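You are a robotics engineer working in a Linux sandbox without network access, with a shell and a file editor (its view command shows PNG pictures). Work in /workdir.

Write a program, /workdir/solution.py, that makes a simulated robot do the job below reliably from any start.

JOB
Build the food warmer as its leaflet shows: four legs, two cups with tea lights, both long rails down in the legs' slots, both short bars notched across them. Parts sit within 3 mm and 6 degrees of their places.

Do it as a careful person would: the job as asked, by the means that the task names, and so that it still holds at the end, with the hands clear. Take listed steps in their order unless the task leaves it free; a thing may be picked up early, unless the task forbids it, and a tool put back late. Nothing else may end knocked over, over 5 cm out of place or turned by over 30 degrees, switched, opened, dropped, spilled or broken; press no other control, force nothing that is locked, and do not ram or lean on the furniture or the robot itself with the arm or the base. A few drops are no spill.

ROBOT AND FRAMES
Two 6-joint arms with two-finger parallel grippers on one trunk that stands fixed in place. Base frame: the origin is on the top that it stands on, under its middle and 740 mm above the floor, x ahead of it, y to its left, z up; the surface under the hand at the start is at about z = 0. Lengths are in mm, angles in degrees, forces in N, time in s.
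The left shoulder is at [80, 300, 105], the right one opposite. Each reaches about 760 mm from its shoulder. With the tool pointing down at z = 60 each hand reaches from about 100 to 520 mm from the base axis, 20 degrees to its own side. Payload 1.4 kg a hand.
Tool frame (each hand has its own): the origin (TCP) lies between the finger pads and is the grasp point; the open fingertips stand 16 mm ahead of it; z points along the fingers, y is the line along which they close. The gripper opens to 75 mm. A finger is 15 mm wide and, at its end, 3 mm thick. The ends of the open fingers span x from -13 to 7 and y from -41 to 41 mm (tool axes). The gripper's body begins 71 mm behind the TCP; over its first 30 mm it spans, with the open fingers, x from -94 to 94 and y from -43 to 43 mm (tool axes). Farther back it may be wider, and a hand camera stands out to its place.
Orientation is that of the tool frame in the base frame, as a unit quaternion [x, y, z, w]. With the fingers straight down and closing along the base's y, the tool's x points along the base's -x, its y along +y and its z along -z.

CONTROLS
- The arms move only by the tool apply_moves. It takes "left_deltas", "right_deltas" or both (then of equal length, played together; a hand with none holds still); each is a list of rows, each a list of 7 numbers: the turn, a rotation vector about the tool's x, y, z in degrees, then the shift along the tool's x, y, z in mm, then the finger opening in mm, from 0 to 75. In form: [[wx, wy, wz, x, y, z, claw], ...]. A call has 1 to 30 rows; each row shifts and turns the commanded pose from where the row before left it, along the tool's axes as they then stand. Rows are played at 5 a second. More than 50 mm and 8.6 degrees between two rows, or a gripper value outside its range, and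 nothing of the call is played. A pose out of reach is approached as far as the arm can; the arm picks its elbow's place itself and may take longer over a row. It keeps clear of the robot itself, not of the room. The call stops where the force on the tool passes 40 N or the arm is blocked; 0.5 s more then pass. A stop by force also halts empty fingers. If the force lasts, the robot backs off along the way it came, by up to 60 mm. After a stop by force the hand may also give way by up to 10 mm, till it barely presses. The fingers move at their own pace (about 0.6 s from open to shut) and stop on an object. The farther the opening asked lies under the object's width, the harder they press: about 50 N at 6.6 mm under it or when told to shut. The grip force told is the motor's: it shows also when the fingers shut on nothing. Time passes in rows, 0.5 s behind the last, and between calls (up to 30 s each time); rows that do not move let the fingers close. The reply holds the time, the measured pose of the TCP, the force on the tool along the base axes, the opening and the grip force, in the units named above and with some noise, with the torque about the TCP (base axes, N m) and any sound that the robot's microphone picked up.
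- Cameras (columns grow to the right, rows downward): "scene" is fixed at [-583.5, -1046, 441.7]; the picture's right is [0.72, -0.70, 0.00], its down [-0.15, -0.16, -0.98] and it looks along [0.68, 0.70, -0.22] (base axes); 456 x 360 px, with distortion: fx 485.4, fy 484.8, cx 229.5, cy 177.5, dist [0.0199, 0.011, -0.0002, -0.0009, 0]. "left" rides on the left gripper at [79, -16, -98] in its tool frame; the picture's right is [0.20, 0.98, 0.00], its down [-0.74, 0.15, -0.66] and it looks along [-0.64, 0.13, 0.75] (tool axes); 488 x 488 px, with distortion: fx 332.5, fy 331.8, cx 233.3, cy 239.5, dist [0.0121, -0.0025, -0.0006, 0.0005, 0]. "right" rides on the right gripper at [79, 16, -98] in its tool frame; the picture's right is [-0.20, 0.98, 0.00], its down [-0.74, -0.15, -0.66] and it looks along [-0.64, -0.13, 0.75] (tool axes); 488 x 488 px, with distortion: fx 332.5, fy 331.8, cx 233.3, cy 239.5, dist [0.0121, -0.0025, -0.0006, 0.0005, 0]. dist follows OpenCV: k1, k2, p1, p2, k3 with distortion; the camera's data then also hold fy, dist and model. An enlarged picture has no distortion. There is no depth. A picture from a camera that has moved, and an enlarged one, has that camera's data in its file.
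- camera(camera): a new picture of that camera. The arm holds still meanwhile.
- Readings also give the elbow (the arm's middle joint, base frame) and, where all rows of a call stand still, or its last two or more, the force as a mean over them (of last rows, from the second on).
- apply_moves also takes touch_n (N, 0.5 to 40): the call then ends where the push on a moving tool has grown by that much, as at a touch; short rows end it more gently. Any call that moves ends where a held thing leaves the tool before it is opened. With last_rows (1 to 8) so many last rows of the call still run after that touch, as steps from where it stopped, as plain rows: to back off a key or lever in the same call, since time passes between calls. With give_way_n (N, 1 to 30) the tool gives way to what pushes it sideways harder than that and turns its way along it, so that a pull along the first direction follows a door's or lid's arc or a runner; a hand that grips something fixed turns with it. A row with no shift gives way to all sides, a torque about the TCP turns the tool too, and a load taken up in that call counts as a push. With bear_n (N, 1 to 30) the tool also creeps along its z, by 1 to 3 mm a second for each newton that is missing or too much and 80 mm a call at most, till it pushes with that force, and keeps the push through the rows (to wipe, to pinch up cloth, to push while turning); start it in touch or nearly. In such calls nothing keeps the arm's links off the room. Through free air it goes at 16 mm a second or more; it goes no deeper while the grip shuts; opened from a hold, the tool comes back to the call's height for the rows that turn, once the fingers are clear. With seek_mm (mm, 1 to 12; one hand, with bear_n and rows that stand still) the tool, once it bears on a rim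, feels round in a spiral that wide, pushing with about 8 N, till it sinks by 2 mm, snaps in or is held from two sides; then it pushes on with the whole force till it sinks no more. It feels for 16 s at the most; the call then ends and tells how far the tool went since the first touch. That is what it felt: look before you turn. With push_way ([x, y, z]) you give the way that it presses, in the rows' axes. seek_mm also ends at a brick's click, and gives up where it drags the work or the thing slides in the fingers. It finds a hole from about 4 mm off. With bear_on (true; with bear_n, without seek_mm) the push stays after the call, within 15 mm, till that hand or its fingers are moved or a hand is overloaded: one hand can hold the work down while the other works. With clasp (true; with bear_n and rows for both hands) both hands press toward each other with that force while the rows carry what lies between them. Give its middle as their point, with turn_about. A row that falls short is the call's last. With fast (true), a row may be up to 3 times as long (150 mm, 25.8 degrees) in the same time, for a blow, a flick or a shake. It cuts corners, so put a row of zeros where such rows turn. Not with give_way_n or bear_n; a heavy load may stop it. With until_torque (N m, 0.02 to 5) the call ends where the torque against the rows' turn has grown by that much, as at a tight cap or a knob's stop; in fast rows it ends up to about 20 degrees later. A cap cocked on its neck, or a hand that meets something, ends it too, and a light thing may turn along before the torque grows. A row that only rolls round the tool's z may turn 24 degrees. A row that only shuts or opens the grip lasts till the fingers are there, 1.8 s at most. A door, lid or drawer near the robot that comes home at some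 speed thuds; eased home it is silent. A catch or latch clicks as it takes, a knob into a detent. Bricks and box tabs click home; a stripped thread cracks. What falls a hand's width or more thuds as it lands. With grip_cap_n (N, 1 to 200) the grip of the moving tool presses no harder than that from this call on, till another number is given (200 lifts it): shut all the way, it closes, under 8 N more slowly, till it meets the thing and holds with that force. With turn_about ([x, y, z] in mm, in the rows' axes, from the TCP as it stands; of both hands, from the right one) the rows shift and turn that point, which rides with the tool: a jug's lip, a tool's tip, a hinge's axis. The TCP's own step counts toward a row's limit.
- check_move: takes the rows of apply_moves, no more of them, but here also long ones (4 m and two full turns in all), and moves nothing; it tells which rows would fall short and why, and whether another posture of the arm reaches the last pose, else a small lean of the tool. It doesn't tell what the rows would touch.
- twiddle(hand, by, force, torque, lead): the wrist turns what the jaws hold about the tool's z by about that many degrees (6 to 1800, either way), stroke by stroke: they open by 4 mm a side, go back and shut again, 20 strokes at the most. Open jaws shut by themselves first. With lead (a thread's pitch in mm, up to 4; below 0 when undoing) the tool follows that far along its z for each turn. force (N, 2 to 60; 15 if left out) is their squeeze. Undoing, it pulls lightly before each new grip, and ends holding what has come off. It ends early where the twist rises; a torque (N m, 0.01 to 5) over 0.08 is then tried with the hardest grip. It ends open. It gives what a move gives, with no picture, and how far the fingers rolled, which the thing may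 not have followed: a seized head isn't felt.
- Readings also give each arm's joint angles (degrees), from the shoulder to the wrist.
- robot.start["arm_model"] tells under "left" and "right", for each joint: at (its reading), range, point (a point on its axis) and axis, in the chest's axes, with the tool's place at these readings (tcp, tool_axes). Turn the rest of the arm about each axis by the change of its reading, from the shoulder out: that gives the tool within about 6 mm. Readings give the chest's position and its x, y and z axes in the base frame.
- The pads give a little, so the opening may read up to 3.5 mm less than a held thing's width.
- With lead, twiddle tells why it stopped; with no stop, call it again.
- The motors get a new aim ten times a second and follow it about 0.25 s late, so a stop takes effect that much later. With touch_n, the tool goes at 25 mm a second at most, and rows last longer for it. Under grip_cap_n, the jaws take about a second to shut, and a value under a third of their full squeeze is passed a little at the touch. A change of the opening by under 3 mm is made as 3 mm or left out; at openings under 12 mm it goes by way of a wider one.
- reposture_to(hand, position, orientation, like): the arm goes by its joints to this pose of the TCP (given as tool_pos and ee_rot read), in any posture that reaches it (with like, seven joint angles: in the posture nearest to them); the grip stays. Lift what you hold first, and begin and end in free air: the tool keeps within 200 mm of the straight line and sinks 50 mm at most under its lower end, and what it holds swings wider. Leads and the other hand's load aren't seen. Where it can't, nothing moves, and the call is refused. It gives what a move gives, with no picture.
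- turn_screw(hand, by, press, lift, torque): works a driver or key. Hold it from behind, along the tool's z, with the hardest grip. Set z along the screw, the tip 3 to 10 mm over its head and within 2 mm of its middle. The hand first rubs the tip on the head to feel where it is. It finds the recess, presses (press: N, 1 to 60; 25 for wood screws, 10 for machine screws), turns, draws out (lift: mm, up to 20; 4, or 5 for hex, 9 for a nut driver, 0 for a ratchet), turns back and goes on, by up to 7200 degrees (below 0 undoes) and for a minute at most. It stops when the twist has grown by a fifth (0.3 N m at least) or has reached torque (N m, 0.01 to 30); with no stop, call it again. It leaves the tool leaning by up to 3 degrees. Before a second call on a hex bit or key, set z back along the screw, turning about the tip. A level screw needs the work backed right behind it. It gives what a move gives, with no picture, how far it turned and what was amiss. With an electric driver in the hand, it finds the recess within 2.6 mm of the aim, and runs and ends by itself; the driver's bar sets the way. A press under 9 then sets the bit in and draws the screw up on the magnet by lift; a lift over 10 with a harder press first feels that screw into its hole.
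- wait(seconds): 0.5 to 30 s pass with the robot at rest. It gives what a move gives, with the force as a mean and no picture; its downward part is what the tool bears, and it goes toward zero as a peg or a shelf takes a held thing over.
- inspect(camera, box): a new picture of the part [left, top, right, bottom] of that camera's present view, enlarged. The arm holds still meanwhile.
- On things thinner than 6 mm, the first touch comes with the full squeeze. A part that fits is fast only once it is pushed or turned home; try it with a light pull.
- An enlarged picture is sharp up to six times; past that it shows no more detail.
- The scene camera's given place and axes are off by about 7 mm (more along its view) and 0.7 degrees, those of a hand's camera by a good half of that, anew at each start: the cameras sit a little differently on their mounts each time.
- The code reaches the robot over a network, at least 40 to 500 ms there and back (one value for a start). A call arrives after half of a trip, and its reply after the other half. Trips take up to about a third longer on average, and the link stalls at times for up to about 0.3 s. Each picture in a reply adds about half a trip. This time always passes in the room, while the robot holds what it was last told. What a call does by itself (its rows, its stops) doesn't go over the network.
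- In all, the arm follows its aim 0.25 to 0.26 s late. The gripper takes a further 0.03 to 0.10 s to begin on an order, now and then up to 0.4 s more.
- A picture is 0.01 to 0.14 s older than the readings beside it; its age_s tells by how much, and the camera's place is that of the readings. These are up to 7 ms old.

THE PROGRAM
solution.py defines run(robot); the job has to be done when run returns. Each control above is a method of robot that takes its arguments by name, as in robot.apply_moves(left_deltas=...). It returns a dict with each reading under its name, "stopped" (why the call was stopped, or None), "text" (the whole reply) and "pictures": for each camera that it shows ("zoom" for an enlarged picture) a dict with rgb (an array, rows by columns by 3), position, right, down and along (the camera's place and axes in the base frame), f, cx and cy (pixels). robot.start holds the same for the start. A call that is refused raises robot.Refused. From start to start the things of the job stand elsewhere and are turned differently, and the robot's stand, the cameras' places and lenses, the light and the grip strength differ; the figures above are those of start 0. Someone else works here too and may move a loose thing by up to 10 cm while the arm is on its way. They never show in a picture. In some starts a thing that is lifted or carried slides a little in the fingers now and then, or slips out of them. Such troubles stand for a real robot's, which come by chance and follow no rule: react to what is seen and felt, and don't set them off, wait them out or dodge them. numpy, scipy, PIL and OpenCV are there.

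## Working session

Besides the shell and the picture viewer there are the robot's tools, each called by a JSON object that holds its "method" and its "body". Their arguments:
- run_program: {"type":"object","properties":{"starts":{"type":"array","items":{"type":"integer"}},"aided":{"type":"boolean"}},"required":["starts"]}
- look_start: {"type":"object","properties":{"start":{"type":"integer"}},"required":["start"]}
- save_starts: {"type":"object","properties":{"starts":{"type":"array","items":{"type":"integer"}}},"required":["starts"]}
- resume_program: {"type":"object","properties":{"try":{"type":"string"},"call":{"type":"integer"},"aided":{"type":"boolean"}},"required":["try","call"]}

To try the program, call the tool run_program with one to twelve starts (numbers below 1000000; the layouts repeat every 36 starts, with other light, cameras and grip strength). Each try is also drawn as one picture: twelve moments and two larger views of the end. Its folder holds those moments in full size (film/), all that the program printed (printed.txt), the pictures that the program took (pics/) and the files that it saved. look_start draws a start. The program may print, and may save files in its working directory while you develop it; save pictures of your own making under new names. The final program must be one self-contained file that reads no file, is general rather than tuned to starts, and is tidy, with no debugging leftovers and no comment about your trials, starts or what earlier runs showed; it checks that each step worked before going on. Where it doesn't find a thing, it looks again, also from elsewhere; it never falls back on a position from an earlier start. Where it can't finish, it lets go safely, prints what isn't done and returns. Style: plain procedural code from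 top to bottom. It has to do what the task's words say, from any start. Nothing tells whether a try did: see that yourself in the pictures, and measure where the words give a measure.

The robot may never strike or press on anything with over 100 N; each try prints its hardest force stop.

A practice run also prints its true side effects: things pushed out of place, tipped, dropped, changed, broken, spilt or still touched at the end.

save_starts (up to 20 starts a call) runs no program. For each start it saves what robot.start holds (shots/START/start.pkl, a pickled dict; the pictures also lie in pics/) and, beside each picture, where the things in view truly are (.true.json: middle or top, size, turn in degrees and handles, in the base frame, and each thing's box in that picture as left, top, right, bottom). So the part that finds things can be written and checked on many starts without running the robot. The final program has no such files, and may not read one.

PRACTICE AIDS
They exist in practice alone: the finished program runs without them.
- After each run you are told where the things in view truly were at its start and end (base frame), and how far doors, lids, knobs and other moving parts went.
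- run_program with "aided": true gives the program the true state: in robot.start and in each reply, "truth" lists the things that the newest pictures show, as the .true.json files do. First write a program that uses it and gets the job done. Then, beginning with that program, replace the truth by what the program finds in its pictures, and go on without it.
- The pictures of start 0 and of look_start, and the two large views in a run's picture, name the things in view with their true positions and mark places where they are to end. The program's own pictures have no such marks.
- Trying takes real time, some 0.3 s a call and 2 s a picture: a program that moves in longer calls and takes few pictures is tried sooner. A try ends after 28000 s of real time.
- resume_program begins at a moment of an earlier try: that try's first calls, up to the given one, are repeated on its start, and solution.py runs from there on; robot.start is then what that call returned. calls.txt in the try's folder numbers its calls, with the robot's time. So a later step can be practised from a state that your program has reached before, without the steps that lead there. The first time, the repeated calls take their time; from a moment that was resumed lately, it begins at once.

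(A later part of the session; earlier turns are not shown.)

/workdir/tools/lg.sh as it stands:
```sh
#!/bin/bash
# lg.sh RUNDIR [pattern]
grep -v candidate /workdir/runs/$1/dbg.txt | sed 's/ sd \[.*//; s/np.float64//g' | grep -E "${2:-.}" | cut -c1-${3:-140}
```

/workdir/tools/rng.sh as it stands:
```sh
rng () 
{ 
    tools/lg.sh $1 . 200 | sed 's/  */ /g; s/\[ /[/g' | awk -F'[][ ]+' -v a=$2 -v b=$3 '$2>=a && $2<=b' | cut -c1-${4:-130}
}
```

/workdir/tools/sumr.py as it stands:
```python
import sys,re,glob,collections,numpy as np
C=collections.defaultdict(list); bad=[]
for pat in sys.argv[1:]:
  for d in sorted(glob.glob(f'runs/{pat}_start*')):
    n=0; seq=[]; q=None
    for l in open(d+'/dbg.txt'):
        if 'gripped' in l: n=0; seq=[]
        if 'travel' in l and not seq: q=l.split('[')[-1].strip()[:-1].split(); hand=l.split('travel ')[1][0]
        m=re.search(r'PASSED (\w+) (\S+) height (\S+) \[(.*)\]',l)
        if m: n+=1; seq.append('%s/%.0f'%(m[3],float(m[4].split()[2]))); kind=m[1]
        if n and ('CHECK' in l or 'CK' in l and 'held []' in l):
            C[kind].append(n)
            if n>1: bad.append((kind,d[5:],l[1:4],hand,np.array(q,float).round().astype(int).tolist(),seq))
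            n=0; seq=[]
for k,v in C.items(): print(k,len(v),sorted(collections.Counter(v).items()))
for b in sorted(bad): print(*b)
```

{"method": "run_program", "body": {"starts": [108,109,110,111,112,113,114,115,116,117,118,119], "aided": true}}

```text
start 108: the program ran to its end; ended at 1193 s after 569 calls; force stops 0; side effects: none; picture: runs/038_start108/film.png
truly, at the start (base frame, mm): cast iron warmer base middle [347.0, 20.0, 18.0], turned -80.0 degrees; slotted brass leg middle [424.0, 292.0, 52.0], turned -104.0 degrees; slotted brass leg middle [486.0, 277.0, 52.0], turned -14.0 degrees; slotted brass leg middle [409.0, 230.0, 52.0], turned -14.0 degrees; slotted brass leg middle [471.0, 215.0, 52.0], turned -104.0 degrees; long steel rail middle [233.0, -299.0, 12.0], turned -96.0 degrees; short copper bar middle [139.0, -109.0, 12.0], turned -102.0 degrees; red candle cup middle [305.0, 284.0, 10.0], turned 53.0 degrees; tea light middle [156.0, 156.0, 12.0], turned 61.0 degrees; long steel rail middle [520.0, 27.0, 12.0], turned -79.0 degrees; short copper bar middle [350.0, -273.0, 20.0], turned -91.0 degrees; red candle cup middle [207.0, -82.0, 10.0], turned 89.0 degrees; tea light middle [317.0, 365.0, 12.0], turned 96.0 degrees; bar rack middle [370.0, -273.0, 9.0], turned -91.0 degrees; leg rack middle [447.0, 254.0, 14.0], turned -104.0 degrees; warmer leaflet middle [583.0, -315.0, 133.0], turned -90.0 degrees
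truly, at the end (base frame, mm): cast iron warmer base middle [347.0, 20.0, 18.0], turned -80.0 degrees; slotted brass leg middle [276.0, 98.0, 57.0], turned -80.0 degrees; slotted brass leg middle [418.0, -59.0, 57.0], turned -80.0 degrees; slotted brass leg middle [386.0, 118.0, 57.0], turned -79.0 degrees; slotted brass leg middle [308.0, -79.0, 57.0], turned -80.0 degrees; long steel rail middle [292.0, 10.0, 94.0], turned -80.0 degrees; short copper bar middle [354.0, -22.0, 94.0], turned 10.0 degrees; red candle cup middle [354.0, -19.0, 23.0], turned 3.0 degrees; tea light middle [340.0, 60.0, 30.0], turned 26.0 degrees; long steel rail middle [402.0, 30.0, 94.0], turned -80.0 degrees; short copper bar middle [339.0, 61.0, 94.0], turned -170.0 degrees; red candle cup middle [339.0, 60.0, 23.0], turned 70.0 degrees; tea light middle [355.0, -19.0, 30.0], turned 31.0 degrees; square post middle [435.0, -545.0, 104.0], turned -90.0 degrees; square post middle [435.0, -645.0, 104.0], turned -90.0 degrees; round plunger rod middle [435.0, -595.0, 72.0], turned -90.0 degrees
truly, parts that move: third window handle turns from 0 (shut) to 90 (open) degrees: 0 at the start, 0 to 0 on the way, 0 at the end; brown pizza box lid flap turns from 90 (shut) to 0 (open) degrees: 0 at the start, 0 to 0 on the way, 0 at the end
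The food warmer is built.

start 109: the program ran to its end; ended at 1113 s after 617 calls; force stops 0; side effects: none; picture: runs/038_start109/film.png
truly, at the start (base frame, mm): cast iron warmer base middle [420.0, 4.0, 18.0], turned 178.0 degrees; slotted brass leg middle [489.0, 219.0, 52.0], turned -104.0 degrees; slotted brass leg middle [551.0, 203.0, 52.0], turned -14.0 degrees; slotted brass leg middle [474.0, 157.0, 52.0], turned -14.0 degrees; slotted brass leg middle [536.0, 141.0, 52.0], turned -104.0 degrees; long steel rail middle [175.0, -209.0, 12.0], turned 89.0 degrees; short copper bar middle [328.0, -196.0, 20.0], turned -89.0 degrees; red candle cup middle [350.0, 148.0, 10.0], turned 147.0 degrees; tea light middle [411.0, 343.0, 12.0], turned -10.0 degrees; long steel rail middle [377.0, -286.0, 17.0], turned -96.0 degrees; short copper bar middle [229.0, -60.0, 12.0], turned 103.0 degrees; tea light middle [310.0, 270.0, 12.0], turned 6.0 degrees; bar rack middle [388.0, -195.0, 9.0], turned -89.0 degrees; warmer leaflet middle [583.0, -315.0, 133.0], turned -90.0 degrees; leg rack middle [513.0, 180.0, 14.0], turned -104.0 degrees; white nozzle middle [311.0, -486.0, 28.0], turned -90.0 degrees
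truly, at the end (base frame, mm): cast iron warmer base middle [420.0, 4.0, 18.0], turned 178.0 degrees; slotted brass leg middle [329.0, -49.0, 57.0], turned 178.0 degrees; slotted brass leg middle [512.0, 58.0, 57.0], turned -2.0 degrees; slotted brass leg middle [509.0, -54.0, 57.0], turned -2.0 degrees; slotted brass leg middle [332.0, 63.0, 57.0], turned 178.0 degrees; long steel rail middle [419.0, -51.0, 94.0], turned 178.0 degrees; short copper bar middle [379.0, 5.0, 94.0], turned -91.0 degrees; red candle cup middle [381.0, 6.0, 23.0], turned 160.0 degrees; tea light middle [460.0, 3.0, 30.0], turned -57.0 degrees; long steel rail middle [422.0, 61.0, 94.0], turned 178.0 degrees; short copper bar middle [463.0, 4.0, 94.0], turned 89.0 degrees; red candle cup middle [460.0, 3.0, 23.0], turned -23.0 degrees; tea light middle [382.0, 6.0, 30.0], turned -40.0 degrees; square post middle [435.0, -545.0, 104.0], turned -90.0 degrees; square post middle [435.0, -645.0, 104.0], turned -90.0 degrees; round plunger rod middle [435.0, -595.0, 72.0], turned -90.0 degrees
truly, parts that move: third window handle turns from 0 (shut) to 90 (open) degrees: 0 at the start, 0 to 0 on the way, 0 at the end; brown pizza box lid flap turns from 90 (shut) to 0 (open) degrees: 0 at the start, 0 to 0 on the way, 0 at the end
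the left arm did not get through: stopped in row 12 (left hand): the held thing left the tool; the commanded pose is now the measured one
The food warmer is built.

start 110: the program ran to its end; ended at 1185 s after 544 calls; force stops 0; side effects: none; picture: runs/038_start110/film.png
truly, at the start (base frame, mm): cast iron warmer base middle [226.0, 141.0, 18.0], turned 5.0 degrees; slotted brass leg middle [366.0, 347.0, 52.0], turned -77.0 degrees; slotted brass leg middle [428.0, 361.0, 52.0], turned 13.0 degrees; slotted brass leg middle [380.0, 285.0, 52.0], turned 13.0 degrees; slotted brass leg middle [442.0, 299.0, 52.0], turned -77.0 degrees; long steel rail middle [193.0, 8.0, 12.0], turned -7.0 degrees; short copper bar middle [200.0, -153.0, 20.0], turned -101.0 degrees; red candle cup middle [218.0, 365.0, 10.0], turned 154.0 degrees; long steel rail middle [451.0, 129.0, 12.0], turned 132.0 degrees; short copper bar middle [394.0, -54.0, 12.0], turned 81.0 degrees; red candle cup middle [508.0, 441.0, 10.0], turned 57.0 degrees; tea light middle [309.0, 463.0, 12.0], turned -82.0 degrees; leg rack middle [404.0, 323.0, 14.0], turned -77.0 degrees; white nozzle middle [311.0, -386.0, 28.0], turned -90.0 degrees; square post middle [435.0, -445.0, 104.0], turned -90.0 degrees; nozzle cradle middle [321.0, -385.0, 14.0], turned -90.0 degrees
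truly, at the end (base frame, mm): cast iron warmer base middle [226.0, 141.0, 18.0], turned 5.0 degrees; slotted brass leg middle [132.0, 189.0, 57.0], turned -175.0 degrees; slotted brass leg middle [141.0, 77.0, 57.0], turned 5.0 degrees; slotted brass leg middle [320.0, 92.0, 57.0], turned 5.0 degrees; slotted brass leg middle [312.0, 204.0, 57.0], turned -175.0 degrees; long steel rail middle [222.0, 196.0, 94.0], turned 5.0 degrees; short copper bar middle [185.0, 136.0, 94.0], turned -86.0 degrees; red candle cup middle [186.0, 138.0, 23.0], turned 69.0 degrees; tea light middle [186.0, 137.0, 30.0], turned 167.0 degrees; long steel rail middle [230.0, 84.0, 94.0], turned -175.0 degrees; short copper bar middle [268.0, 143.0, 94.0], turned 94.0 degrees; red candle cup middle [267.0, 144.0, 23.0], turned 17.0 degrees; tea light middle [267.0, 145.0, 30.0], turned -152.0 degrees; square post middle [435.0, -445.0, 104.0], turned -90.0 degrees; square post middle [435.0, -545.0, 104.0], turned -90.0 degrees; round plunger rod middle [435.0, -495.0, 72.0], turned -90.0 degrees
The food warmer is built.

start 111: the program ran to its end; ended at 1087 s after 541 calls; force stops 0; side effects: none; picture: runs/038_start111/film.png
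truly, at the start (base frame, mm): cast iron warmer base middle [316.0, 23.0, 18.0], turned -89.0 degrees; slotted brass leg middle [423.0, 266.0, 52.0], turned -107.0 degrees; slotted brass leg middle [484.0, 247.0, 52.0], turned -17.0 degrees; slotted brass leg middle [404.0, 205.0, 52.0], turned -17.0 degrees; slotted brass leg middle [466.0, 186.0, 52.0], turned -107.0 degrees; long steel rail middle [373.0, -227.0, 20.0], turned -110.0 degrees; short copper bar middle [113.0, -136.0, 12.0], turned -90.0 degrees; red candle cup middle [308.0, 222.0, 10.0], turned -44.0 degrees; tea light middle [331.0, 312.0, 12.0], turned -158.0 degrees; long steel rail middle [410.0, -240.0, 20.0], turned -110.0 degrees; short copper bar middle [242.0, -353.0, 12.0], turned 30.0 degrees; red candle cup middle [475.0, 2.0, 10.0], turned 111.0 degrees; tea light middle [115.0, 31.0, 12.0], turned -59.0 degrees; leg rack middle [444.0, 226.0, 14.0], turned -107.0 degrees; bar rack middle [354.0, -220.0, 9.0], turned -110.0 degrees; warmer leaflet middle [583.0, -315.0, 133.0], turned -90.0 degrees
truly, at the end (base frame, mm): cast iron warmer base middle [316.0, 23.0, 18.0], turned -89.0 degrees; slotted brass leg middle [262.0, -68.0, 57.0], turned -89.0 degrees; slotted brass leg middle [259.0, 112.0, 57.0], turned -89.0 degrees; slotted brass leg middle [371.0, 114.0, 57.0], turned -89.0 degrees; slotted brass leg middle [374.0, -66.0, 57.0], turned -89.0 degrees; long steel rail middle [261.0, 21.0, 94.0], turned -89.0 degrees; short copper bar middle [317.0, -20.0, 94.0], turned 1.0 degrees; red candle cup middle [317.0, -17.0, 23.0], turned -73.0 degrees; tea light middle [318.0, -16.0, 30.0], turned 113.0 degrees; long steel rail middle [373.0, 23.0, 94.0], turned -89.0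 degrees; short copper bar middle [316.0, 64.0, 94.0], turned 1.0 degrees; red candle cup middle [315.0, 63.0, 23.0], turned 97.0 degrees; tea light middle [315.0, 64.0, 30.0], turned -119.0 degrees; square post middle [435.0, -545.0, 104.0], turned -90.0 degrees; square post middle [435.0, -645.0, 104.0], turned -90.0 degrees; round plunger rod middle [435.0, -595.0, 72.0], turned -90.0 degrees
The food warmer is built.

start 112: the program ran to its end; ended at 991 s after 551 calls; force stops 0; side effects: none; picture: runs/038_start112/film.png
truly, at the start (base frame, mm): cast iron warmer base middle [250.0, 327.0, 18.0], turned -85.0 degrees; slotted brass leg middle [320.0, 608.0, 52.0], turned -89.0 degrees; slotted brass leg middle [384.0, 609.0, 52.0], turned 1.0 degrees; slotted brass leg middle [321.0, 544.0, 52.0], turned 1.0 degrees; long steel rail middle [169.0, 9.0, 12.0], turned -130.0 degrees; short copper bar middle [228.0, 159.0, 12.0], turned 0.0 degrees; tea light middle [29.0, 497.0, 12.0], turned 132.0 degrees; long steel rail middle [407.0, 73.0, 20.0], turned -89.0 degrees; red candle cup middle [540.0, 562.0, 10.0], turned -34.0 degrees; tea light middle [216.0, 528.0, 12.0], turned -47.0 degrees; plunger handle middle [342.0, -305.0, 16.0], turned -90.0 degrees; nozzle clip middle [237.0, -320.0, 14.0], turned -90.0 degrees; round plunger rod middle [435.0, -295.0, 72.0], turned -90.0 degrees; square post middle [440.0, -245.0, 104.0], turned -90.0 degrees; square post middle [440.0, -345.0, 104.0], turned -90.0 degrees; white nozzle middle [311.0, -186.0, 28.0], turned -90.0 degrees
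truly, at the end (base frame, mm): cast iron warmer base middle [250.0, 327.0, 18.0], turned -85.0 degrees; slotted brass leg middle [203.0, 232.0, 57.0], turned -85.0 degrees; slotted brass leg middle [314.0, 243.0, 57.0], turned -84.0 degrees; slotted brass leg middle [186.0, 412.0, 57.0], turned 95.0 degrees; slotted brass leg middle [298.0, 422.0, 57.0], turned -85.0 degrees; long steel rail middle [194.0, 322.0, 94.0], turned 96.0 degrees; short copper bar middle [255.0, 285.0, 94.0], turned 5.0 degrees; red candle cup middle [247.0, 367.0, 23.0], turned -170.0 degrees; tea light middle [254.0, 286.0, 30.0], turned 17.0 degrees; long steel rail middle [306.0, 332.0, 94.0], turned 95.0 degrees; short copper bar middle [246.0, 369.0, 94.0], turned -175.0 degrees; red candle cup middle [254.0, 286.0, 23.0], turned -38.0 degrees; tea light middle [248.0, 367.0, 30.0], turned -131.0 degrees; square post middle [440.0, -345.0, 104.0], turned -90.0 degrees; stuffer base middle [362.0, -520.0, 37.0], turned -90.0 degrees; round plunger rod middle [435.0, -295.0, 72.0], turned -90.0 degrees
The food warmer is built.

start 113: the program ran to its end; ended at 966 s after 528 calls; force stops 0; side effects: none; picture: runs/038_start113/film.png
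truly, at the start (base frame, mm): cast iron warmer base middle [333.0, 137.0, 18.0], turned -89.0 degrees; slotted brass leg middle [394.0, 363.0, 52.0], turned -77.0 degrees; slotted brass leg middle [456.0, 377.0, 52.0], turned 13.0 degrees; slotted brass leg middle [408.0, 300.0, 52.0], turned 13.0 degrees; slotted brass leg middle [470.0, 315.0, 52.0], turned -77.0 degrees; long steel rail middle [358.0, -160.0, 19.0], turned -58.0 degrees; short copper bar middle [542.0, 159.0, 12.0], turned 148.0 degrees; red candle cup middle [201.0, 84.0, 10.0], turned 68.0 degrees; tea light middle [243.0, 325.0, 12.0], turned 162.0 degrees; long steel rail middle [449.0, -113.0, 20.0], turned -93.0 degrees; short copper bar middle [158.0, -121.0, 12.0], turned -104.0 degrees; red candle cup middle [551.0, 389.0, 10.0], turned 16.0 degrees; tea light middle [202.0, 391.0, 12.0], turned 106.0 degrees; leg rack middle [432.0, 339.0, 14.0], turned -77.0 degrees; white nozzle middle [311.0, -386.0, 28.0], turned -90.0 degrees; square post middle [435.0, -445.0, 104.0], turned -90.0 degrees
truly, at the end (base frame, mm): cast iron warmer base middle [333.0, 137.0, 18.0], turned -89.0 degrees; slotted brass leg middle [390.0, 47.0, 57.0], turned -89.0 degrees; slotted brass leg middle [388.0, 227.0, 57.0], turned -89.0 degrees; slotted brass leg middle [276.0, 226.0, 57.0], turned -89.0 degrees; slotted brass leg middle [278.0, 46.0, 57.0], turned -89.0 degrees; long steel rail middle [390.0, 138.0, 94.0], turned -89.0 degrees; short copper bar middle [333.0, 179.0, 94.0], turned -180.0 degrees; red candle cup middle [332.0, 177.0, 23.0], turned 143.0 degrees; tea light middle [335.0, 96.0, 30.0], turned 87.0 degrees; long steel rail middle [277.0, 137.0, 94.0], turned -89.0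 degrees; short copper bar middle [334.0, 96.0, 94.0], turned 0.0 degrees; red candle cup middle [334.0, 97.0, 23.0], turned 17.0 degrees; tea light middle [333.0, 177.0, 30.0], turned 16.0 degrees; square post middle [435.0, -445.0, 104.0], turned -90.0 degrees; square post middle [435.0, -545.0, 104.0], turned -90.0 degrees; round plunger rod middle [435.0, -495.0, 72.0], turned -90.0 degrees
The food warmer is built.

start 114: the program ran to its end; ended at 1049 s after 554 calls; force stops 0; side effects: none; picture: runs/038_start114/film.png
truly, at the start (base frame, mm): cast iron warmer base middle [334.0, 37.0, 18.0], turned -89.0 degrees; slotted brass leg middle [355.0, 289.0, 52.0], turned -62.0 degrees; slotted brass leg middle [412.0, 319.0, 52.0], turned 28.0 degrees; slotted brass leg middle [386.0, 232.0, 52.0], turned 28.0 degrees; slotted brass leg middle [442.0, 263.0, 52.0], turned -62.0 degrees; long steel rail middle [382.0, -205.0, 20.0], turned -103.0 degrees; short copper bar middle [304.0, -187.0, 20.0], turned -103.0 degrees; red candle cup middle [193.0, 316.0, 10.0], turned -114.0 degrees; tea light middle [200.0, -12.0, 12.0], turned 153.0 degrees; long steel rail middle [452.0, -230.0, 3.0], turned 79.0 degrees; short copper bar middle [185.0, -161.0, 12.0], turned 96.0 degrees; tea light middle [524.0, 92.0, 12.0], turned -172.0 degrees; leg rack middle [399.0, 276.0, 14.0], turned -62.0 degrees; bar rack middle [362.0, -200.0, 9.0], turned -103.0 degrees; warmer leaflet middle [584.0, -315.0, 133.0], turned -90.0 degrees; white nozzle middle [311.0, -486.0, 28.0], turned -90.0 degrees
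truly, at the end (base frame, mm): cast iron warmer base middle [334.0, 37.0, 18.0], turned -89.0 degrees; slotted brass leg middle [392.0, -52.0, 57.0], turned -89.0 degrees; slotted brass leg middle [390.0, 128.0, 57.0], turned -89.0 degrees; slotted brass leg middle [277.0, 126.0, 57.0], turned -89.0 degrees; slotted brass leg middle [279.0, -54.0, 57.0], turned -89.0 degrees; long steel rail middle [391.0, 37.0, 94.0], turned -89.0 degrees; short copper bar middle [334.0, 79.0, 94.0], turned -179.0 degrees; red candle cup middle [333.0, 77.0, 23.0], turned 145.0 degrees; tea light middle [335.0, -2.0, 30.0], turned -176.0 degrees; long steel rail middle [278.0, 35.0, 94.0], turned 91.0 degrees; short copper bar middle [335.0, -6.0, 94.0], turned -179.0 degrees; red candle cup middle [335.0, -3.0, 23.0], turned 117.0 degrees; tea light middle [332.0, 78.0, 30.0], turned -172.0 degrees; square post middle [435.0, -545.0, 104.0], turned -90.0 degrees; square post middle [435.0, -645.0, 104.0], turned -90.0 degrees; round plunger rod middle [435.0, -595.0, 72.0], turned -90.0 degrees
The food warmer is built.

start 115: the program ran to its end; ended at 1133 s after 584 calls; force stops 0; side effects: none; picture: runs/038_start115/film.png
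truly, at the start (base frame, mm): cast iron warmer base middle [342.0, 30.0, 18.0], turned -90.0 degrees; slotted brass leg middle [385.0, 272.0, 52.0], turned -67.0 degrees; slotted brass leg middle [444.0, 298.0, 52.0], turned 23.0 degrees; slotted brass leg middle [410.0, 214.0, 52.0], turned 23.0 degrees; slotted brass leg middle [469.0, 239.0, 52.0], turned -67.0 degrees; long steel rail middle [337.0, -244.0, 20.0], turned -70.0 degrees; short copper bar middle [262.0, -271.0, 20.0], turned -70.0 degrees; red candle cup middle [279.0, 222.0, 10.0], turned -139.0 degrees; tea light middle [303.0, 296.0, 12.0], turned 97.0 degrees; long steel rail middle [436.0, -254.0, 12.0], turned -92.0 degrees; short copper bar middle [211.0, 31.0, 12.0], turned -71.0 degrees; red candle cup middle [493.0, -36.0, 10.0], turned 154.0 degrees; tea light middle [134.0, -66.0, 12.0], turned 157.0 degrees; leg rack middle [427.0, 256.0, 14.0], turned -67.0 degrees; bar rack middle [318.0, -250.0, 9.0], turned -70.0 degrees; warmer leaflet middle [583.0, -315.0, 133.0], turned -90.0 degrees
truly, at the end (base frame, mm): cast iron warmer base middle [342.0, 30.0, 18.0], turned -90.0 degrees; slotted brass leg middle [286.0, -60.0, 57.0], turned -90.0 degrees; slotted brass leg middle [398.0, -60.0, 57.0], turned -90.0 degrees; slotted brass leg middle [398.0, 120.0, 57.0], turned -90.0 degrees; slotted brass leg middle [286.0, 120.0, 57.0], turned -90.0 degrees; long steel rail middle [286.0, 29.0, 94.0], turned -90.0 degrees; short copper bar middle [342.0, 72.0, 94.0], turned 0.0 degrees; red candle cup middle [341.0, -10.0, 23.0], turned -168.0 degrees; tea light middle [342.0, 69.0, 30.0], turned -2.0 degrees; long steel rail middle [398.0, 29.0, 94.0], turned 90.0 degrees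; short copper bar middle [343.0, -13.0, 94.0], turned 0.0 degrees; red candle cup middle [342.0, 69.0, 23.0], turned -130.0 degrees; tea light middle [342.0, -9.0, 30.0], turned 126.0 degrees; square post middle [435.0, -545.0, 104.0], turned -90.0 degrees; square post middle [435.0, -645.0, 104.0], turned -90.0 degrees; round plunger rod middle [435.0, -595.0, 72.0], turned -90.0 degrees
truly, parts that move: brown pizza box lid flap turns from 90 (shut) to 0 (open) degrees: 0 at the start, 0 to 0 on the way, 0 at the end
a light is no longer where it was
The food warmer is built.

start 116: the program ran to its end; ended at 1246 s after 559 calls; force stops 0; side effects: none; picture: runs/038_start116/film.png
truly, at the start (base frame, mm): cast iron warmer base middle [355.0, 7.0, 18.0], turned -91.0 degrees; slotted brass leg middle [309.0, 269.0, 52.0], turned -93.0 degrees; slotted brass leg middle [373.0, 266.0, 52.0], turned -3.0 degrees; slotted brass leg middle [305.0, 205.0, 52.0], turned -3.0 degrees; slotted brass leg middle [369.0, 202.0, 52.0], turned -93.0 degrees; long steel rail middle [235.0, -206.0, 12.0], turned -91.0 degrees; short copper bar middle [209.0, 81.0, 12.0], turned 77.0 degrees; red candle cup middle [477.0, 298.0, 10.0], turned -22.0 degrees; tea light middle [178.0, 336.0, 12.0], turned -88.0 degrees; long steel rail middle [420.0, -242.0, 20.0], turned -86.0 degrees; short copper bar middle [127.0, -74.0, 12.0], turned 75.0 degrees; red candle cup middle [370.0, 396.0, 10.0], turned -32.0 degrees; tea light middle [190.0, -75.0, 12.0], turned -3.0 degrees; bar rack middle [360.0, -246.0, 9.0], turned -86.0 degrees; leg rack middle [339.0, 236.0, 14.0], turned -93.0 degrees; warmer leaflet middle [583.0, -315.0, 133.0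], turned -90.0 degrees
truly, at the end (base frame, mm): cast iron warmer base middle [355.0, 7.0, 18.0], turned -91.0 degrees; slotted brass leg middle [411.0, -83.0, 57.0], turned -90.0 degrees; slotted brass leg middle [412.0, 97.0, 57.0], turned -90.0 degrees; slotted brass leg middle [300.0, 98.0, 57.0], turned -90.0 degrees; slotted brass leg middle [299.0, -83.0, 57.0], turned -91.0 degrees; long steel rail middle [412.0, 8.0, 94.0], turned -91.0 degrees; short copper bar middle [355.0, -34.0, 94.0], turned 0.0 degrees; red candle cup middle [355.0, 48.0, 23.0], turned -22.0 degrees; tea light middle [356.0, 48.0, 30.0], turned 92.0 degrees; long steel rail middle [300.0, 8.0, 94.0], turned -91.0 degrees; short copper bar middle [356.0, 50.0, 94.0], turned -180.0 degrees; red candle cup middle [355.0, -34.0, 23.0], turned -92.0 degrees; tea light middle [356.0, -35.0, 30.0], turned 43.0 degrees; square post middle [435.0, -545.0, 104.0], turned -90.0 degrees; square post middle [435.0, -645.0, 104.0], turned -90.0 degrees; round plunger rod middle [435.0, -595.0, 72.0], turned -90.0 degrees
truly, parts that move: brown pizza box lid flap turns from 90 (shut) to 0 (open) degrees: 0 at the start, 0 to 0 on the way, 0 at the end
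The food warmer is built.

start 117: the program ran to its end; ended at 1191 s after 594 calls; force stops 0; side effects: none; picture: runs/038_start117/film.png
truly, at the start (base frame, mm): cast iron warmer base middle [226.0, 129.0, 18.0], turned -114.0 degrees; slotted brass leg middle [286.0, 413.0, 52.0], turned -80.0 degrees; slotted brass leg middle [350.0, 424.0, 52.0], turned 10.0 degrees; slotted brass leg middle [297.0, 350.0, 52.0], turned 10.0 degrees; slotted brass leg middle [360.0, 361.0, 52.0], turned -80.0 degrees; long steel rail middle [493.0, 56.0, 12.0], turned 172.0 degrees; short copper bar middle [235.0, -57.0, 12.0], turned -163.0 degrees; red candle cup middle [520.0, 234.0, 10.0], turned -30.0 degrees; tea light middle [426.0, 263.0, 12.0], turned 85.0 degrees; long steel rail middle [161.0, -119.0, 12.0], turned -2.0 degrees; short copper bar middle [355.0, -159.0, 20.0], turned -101.0 degrees; red candle cup middle [440.0, 144.0, 10.0], turned -157.0 degrees; tea light middle [194.0, 358.0, 12.0], turned -168.0 degrees; white nozzle middle [311.0, -386.0, 28.0], turned -90.0 degrees; square post middle [435.0, -445.0, 104.0], turned -90.0 degrees; leg rack middle [323.0, 387.0, 14.0], turned -80.0 degrees
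truly, at the end (base frame, mm): cast iron warmer base middle [226.0, 129.0, 18.0], turned -114.0 degrees; slotted brass leg middle [212.0, 234.0, 57.0], turned 66.0 degrees; slotted brass leg middle [138.0, 70.0, 57.0], turned -114.0 degrees; slotted brass leg middle [314.0, 189.0, 57.0], turned -113.0 degrees; slotted brass leg middle [241.0, 24.0, 57.0], turned -114.0 degrees; long steel rail middle [175.0, 152.0, 94.0], turned 66.0 degrees; short copper bar middle [209.0, 90.0, 94.0], turned 156.0 degrees; red candle cup middle [243.0, 166.0, 23.0], turned -54.0 degrees; tea light middle [212.0, 94.0, 30.0], turned 61.0 degrees; long steel rail middle [277.0, 106.0, 94.0], turned 66.0 degrees; short copper bar middle [244.0, 167.0, 94.0], turned -24.0 degrees; red candle cup middle [211.0, 94.0, 23.0], turned 179.0 degrees; tea light middle [244.0, 167.0, 30.0], turned 48.0 degrees; square post middle [435.0, -445.0, 104.0], turned -90.0 degrees; square post middle [435.0, -545.0, 104.0], turned -90.0 degrees; round plunger rod middle [435.0, -495.0, 72.0], turned -90.0 degrees
a rail does not sit in its place
The food warmer is built.

start 118: the program ran to its end; ended at 1269 s after 581 calls; force stops 0; side effects: none; picture: runs/038_start118/film.png
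truly, at the start (base frame, mm): cast iron warmer base middle [367.0, 36.0, 18.0], turned 169.0 degrees; slotted brass leg middle [321.0, 249.0, 52.0], turned -85.0 degrees; slotted brass leg middle [385.0, 254.0, 52.0], turned 5.0 degrees; slotted brass leg middle [327.0, 185.0, 52.0], turned 5.0 degrees; slotted brass leg middle [391.0, 191.0, 52.0], turned -85.0 degrees; long steel rail middle [350.0, -216.0, 20.0], turned -66.0 degrees; short copper bar middle [161.0, -81.0, 12.0], turned -74.0 degrees; red candle cup middle [254.0, 238.0, 10.0], turned -174.0 degrees; tea light middle [178.0, 139.0, 12.0], turned -46.0 degrees; long steel rail middle [386.0, -200.0, 20.0], turned -66.0 degrees; short copper bar middle [174.0, -257.0, 12.0], turned -95.0 degrees; red candle cup middle [404.0, 329.0, 10.0], turned 160.0 degrees; tea light middle [265.0, 340.0, 12.0], turned -73.0 degrees; leg rack middle [356.0, 220.0, 14.0], turned -85.0 degrees; bar rack middle [332.0, -225.0, 9.0], turned -66.0 degrees; warmer leaflet middle [579.0, -291.0, 133.0], turned -91.0 degrees
truly, at the end (base frame, mm): cast iron warmer base middle [367.0, 36.0, 18.0], turned 169.0 degrees; slotted brass leg middle [289.0, 107.0, 57.0], turned 170.0 degrees; slotted brass leg middle [446.0, -35.0, 57.0], turned -11.0 degrees; slotted brass leg middle [466.0, 75.0, 57.0], turned -10.0 degrees; slotted brass leg middle [269.0, -3.0, 57.0], turned -10.0 degrees; long steel rail middle [357.0, -18.0, 94.0], turned -10.0 degrees; short copper bar middle [409.0, 29.0, 94.0], turned -101.0 degrees; red candle cup middle [327.0, 42.0, 23.0], turned 102.0 degrees; tea light middle [328.0, 42.0, 30.0], turned -117.0 degrees; long steel rail middle [378.0, 91.0, 94.0], turned -10.0 degrees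; short copper bar middle [326.0, 44.0, 94.0], turned -101.0 degrees; red candle cup middle [407.0, 29.0, 23.0], turned 134.0 degrees; tea light middle [408.0, 29.0, 30.0], turned -144.0 degrees; square post middle [435.0, -545.0, 104.0], turned -90.0 degrees; square post middle [435.0, -645.0, 104.0], turned -90.0 degrees; round plunger rod middle [435.0, -595.0, 72.0], turned -90.0 degrees
truly, parts that move: third window handle turns from 0 (shut) to 90 (open) degrees: 0 at the start, 0 to 0 on the way, 0 at the end; brown pizza box lid flap turns from 90 (shut) to 0 (open) degrees: 0 at the start, 0 to 0 on the way, 0 at the end
The food warmer is built.

start 119: the program ran to its end; ended at 1110 s after 553 calls; force stops 0; side effects: none; picture: runs/038_start119/film.png
truly, at the start (base frame, mm): cast iron warmer base middle [388.0, 237.0, 18.0], turned -3.0 degrees; slotted brass leg middle [319.0, 460.0, 52.0], turned -109.0 degrees; slotted brass leg middle [380.0, 438.0, 52.0], turned -19.0 degrees; slotted brass leg middle [298.0, 399.0, 52.0], turned -19.0 degrees; long steel rail middle [287.0, 109.0, 12.0], turned -8.0 degrees; short copper bar middle [93.0, 35.0, 12.0], turned -70.0 degrees; red candle cup middle [168.0, 409.0, 10.0], turned -71.0 degrees; tea light middle [464.0, 491.0, 12.0], turned 151.0 degrees; long steel rail middle [403.0, -58.0, 20.0], turned -94.0 degrees; short copper bar middle [324.0, -52.0, 20.0], turned -94.0 degrees; red candle cup middle [117.0, 524.0, 10.0], turned -163.0 degrees; tea light middle [210.0, 202.0, 12.0], turned 42.0 degrees; white nozzle middle [311.0, -286.0, 28.0], turned -90.0 degrees; square post middle [435.0, -345.0, 104.0], turned -90.0 degrees; nozzle cradle middle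 [321.0, -285.0, 14.0], turned -90.0 degrees; round plunger rod middle [435.0, -395.0, 72.0], turned -90.0 degrees
truly, at the end (base frame, mm): cast iron warmer base middle [388.0, 237.0, 18.0], turned -3.0 degrees; slotted brass leg middle [475.0, 176.0, 57.0], turned 177.0 degrees; slotted brass leg middle [301.0, 299.0, 57.0], turned -3.0 degrees; slotted brass leg middle [481.0, 288.0, 57.0], turned -3.0 degrees; slotted brass leg middle [295.0, 187.0, 57.0], turned 177.0 degrees; long steel rail middle [390.0, 293.0, 94.0], turned -3.0 degrees; short copper bar middle [346.0, 240.0, 94.0], turned -93.0 degrees; red candle cup middle [347.0, 240.0, 23.0], turned -61.0 degrees; tea light middle [427.0, 234.0, 30.0], turned 56.0 degrees; long steel rail middle [385.0, 181.0, 94.0], turned -3.0 degrees; short copper bar middle [429.0, 235.0, 94.0], turned -93.0 degrees; red candle cup middle [427.0, 235.0, 23.0], turned 118.0 degrees; tea light middle [346.0, 239.0, 30.0], turned 8.0 degrees; square post middle [435.0, -445.0, 104.0], turned -90.0 degrees; square post middle [435.0, -345.0, 104.0], turned -90.0 degrees; round plunger rod middle [435.0, -395.0, 72.0], turned -90.0 degrees
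truly, parts that move: brown pizza box lid flap turns from 90 (shut) to 0 (open) degrees: 0 at the start, 0 to 0 on the way, 0 at the end
The food warmer is built.
```

```bash
cd /workdir; python tools/sumr.py 038 | cut -c1-220; source tools/rng.sh; n=$(grep "does not sit" runs/038_start117/dbg.txt | head -1 | sed 's/^\[ *\([0-9]*\).*/\1/'); rng 038_start117 $((n-22)) $((n+16)) 180 | grep -vE "settle|fit .* (ends|warmer)" | head -50
```

```text
cup 24 [(1, 24)]
light 24 [(1, 24)]
leg 48 [(1, 48)]
rail 25 [(1, 24), (2, 1)]
bar 24 [(1, 22), (2, 2)]
bar 038_start110 542 l [-51, -19, 17, 79, -8, 31] ['10.56/10', '0.10/-1']
bar 038_start118 579 l [-26, 8, -2, 71, -42, 68] ['12.75/12', '-0.44/-1']
rail 038_start119 444 l [-1, -4, 8, 63, 0, 2] ['12.34/7', '1.34/1']
[461 1337s] fit 365 rail share 0.71 off [0.21 0.37 0. -0.18 -0.14 -0.03]
[461 1349s] hover [0.81 0.42 0.09 -0.02 -0.08 0.19]
[462 1355s] stroke [0.86 -0.67 9.47 -1.62 0.25 0.1 ]
[463 1357s] down 0 [-0.98 0.61 2.8 0.41 0.07 -0.16]
[464 1360s] down 1 [0.06 0.84 2.65 0.37 -0.04 0.1 ]
[465 1363s] down 2 [2.55 0.78 2.23 0.35 -0.04 0.2 ]
[466 1365s] down 3 [0.37 2.37 2.96 0.38 -1.06 0.65]
[467 1367s] down 4 [2.62 2.03 2.73 0.22 -0.88 1.13]
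[468 1370s] down 5 [3.43 1.59 2.38 1.48 -1.02 1.25]
[469 1372s] down 0 [1.43 0.14 -0.57 0.82 -0.67 -0.58]
[471 1377s] fit 368 rail share 0.78 off [-0.82 0.47 0.34 -0.26 0.07 0.36]
[471 1392s] PASSED rail 14 height 1.50 [1.45 0.75 0.39 0.97 -0.72 -0.06]
[475 1401s] travel left gap 30 0 1 0 [-91.76 -12.61 29.26 76.53 34.89 2.95]
[478 1408s] fit 372 rail share 0.60 off [0.76 -2.17 0.43 -0.5 0.23 0.86]
[478 1411s] fit 373 rail share 0.79 off [0.01 -0.88 -1.86 -1.5 1.65 -0.37]
[478 1411s] CHECK rail 0.60 [0.79 -2.2 0.43 -0.5 0.23 0.82] free 0.79 [0.04 -0.92 2.14 -1.5 1.65 -0.42]
[478 1411s] travel left gap 30 2 1 0 [-16.28 -30.04 26.82 81.28 -20.29 -23.22]
[482 1424s] fit 375 rail share 0.73 off [-0.38 -1.66 0.52 -0.63 0.05 0.74]
[482 1433s] fit 376 rail share 0.81 off [0.76 0.37 -0.59 0.61 0.02 0.3 ]
[482 1434s] CHECK rail 0.73 [-0.36 -1.69 0.52 -0.63 0.05 0.69] free 0.81 [0.06 -0.53 2.54 -1.25 1.57 -0.29]
[482 1434s] TROUBLE a rail does not sit in its place
[482 1434s] CK 482 placed 9 held []
[482 1434s] jobs rail [('right', 8, (1.9))]
[482 1434s] travel left gap 30 0 1 0 [60. -12. -18. 76. -36. -108.]
[484 1439s] travel right gap 30 0 1 0 [78. 26.6 -32.87 74.12 -1.32 12.32]
[487 1453s] fit 377 rail share 0.76 off [2.55 -0.62 -0.04 -0.18 0.26 -0.19]
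[488 1457s] fit 378 rail share 0.79 off [1.1 -0.02 -1.09 -0.05 -0.38 0.09]
[488 1457s] sight 0.79 rail(176,154) e[-0. 2. -1.] y-1 t1
[491 1466s] fit 379 rail share 0.77 off [0.85 -0.03 0.72 -0.15 0.3 -0.15]
[492 1469s] fit 380 rail share 0.78 off [2. -0.03 -1.23 0.14 -0.49 0.09]
[492 1470s] sight 0.78 rail(176,154) e[-0. 2. -2.] y-1 t1
[496 1475s] gripped rail 5.40
[497 1479s] CK 497 placed 9 held [('right', 'rail')]
[497 1479s] travel right gap 30 2 1 1 [77.48 29.79 -34.07 70.67 -1.4 11.61]
```

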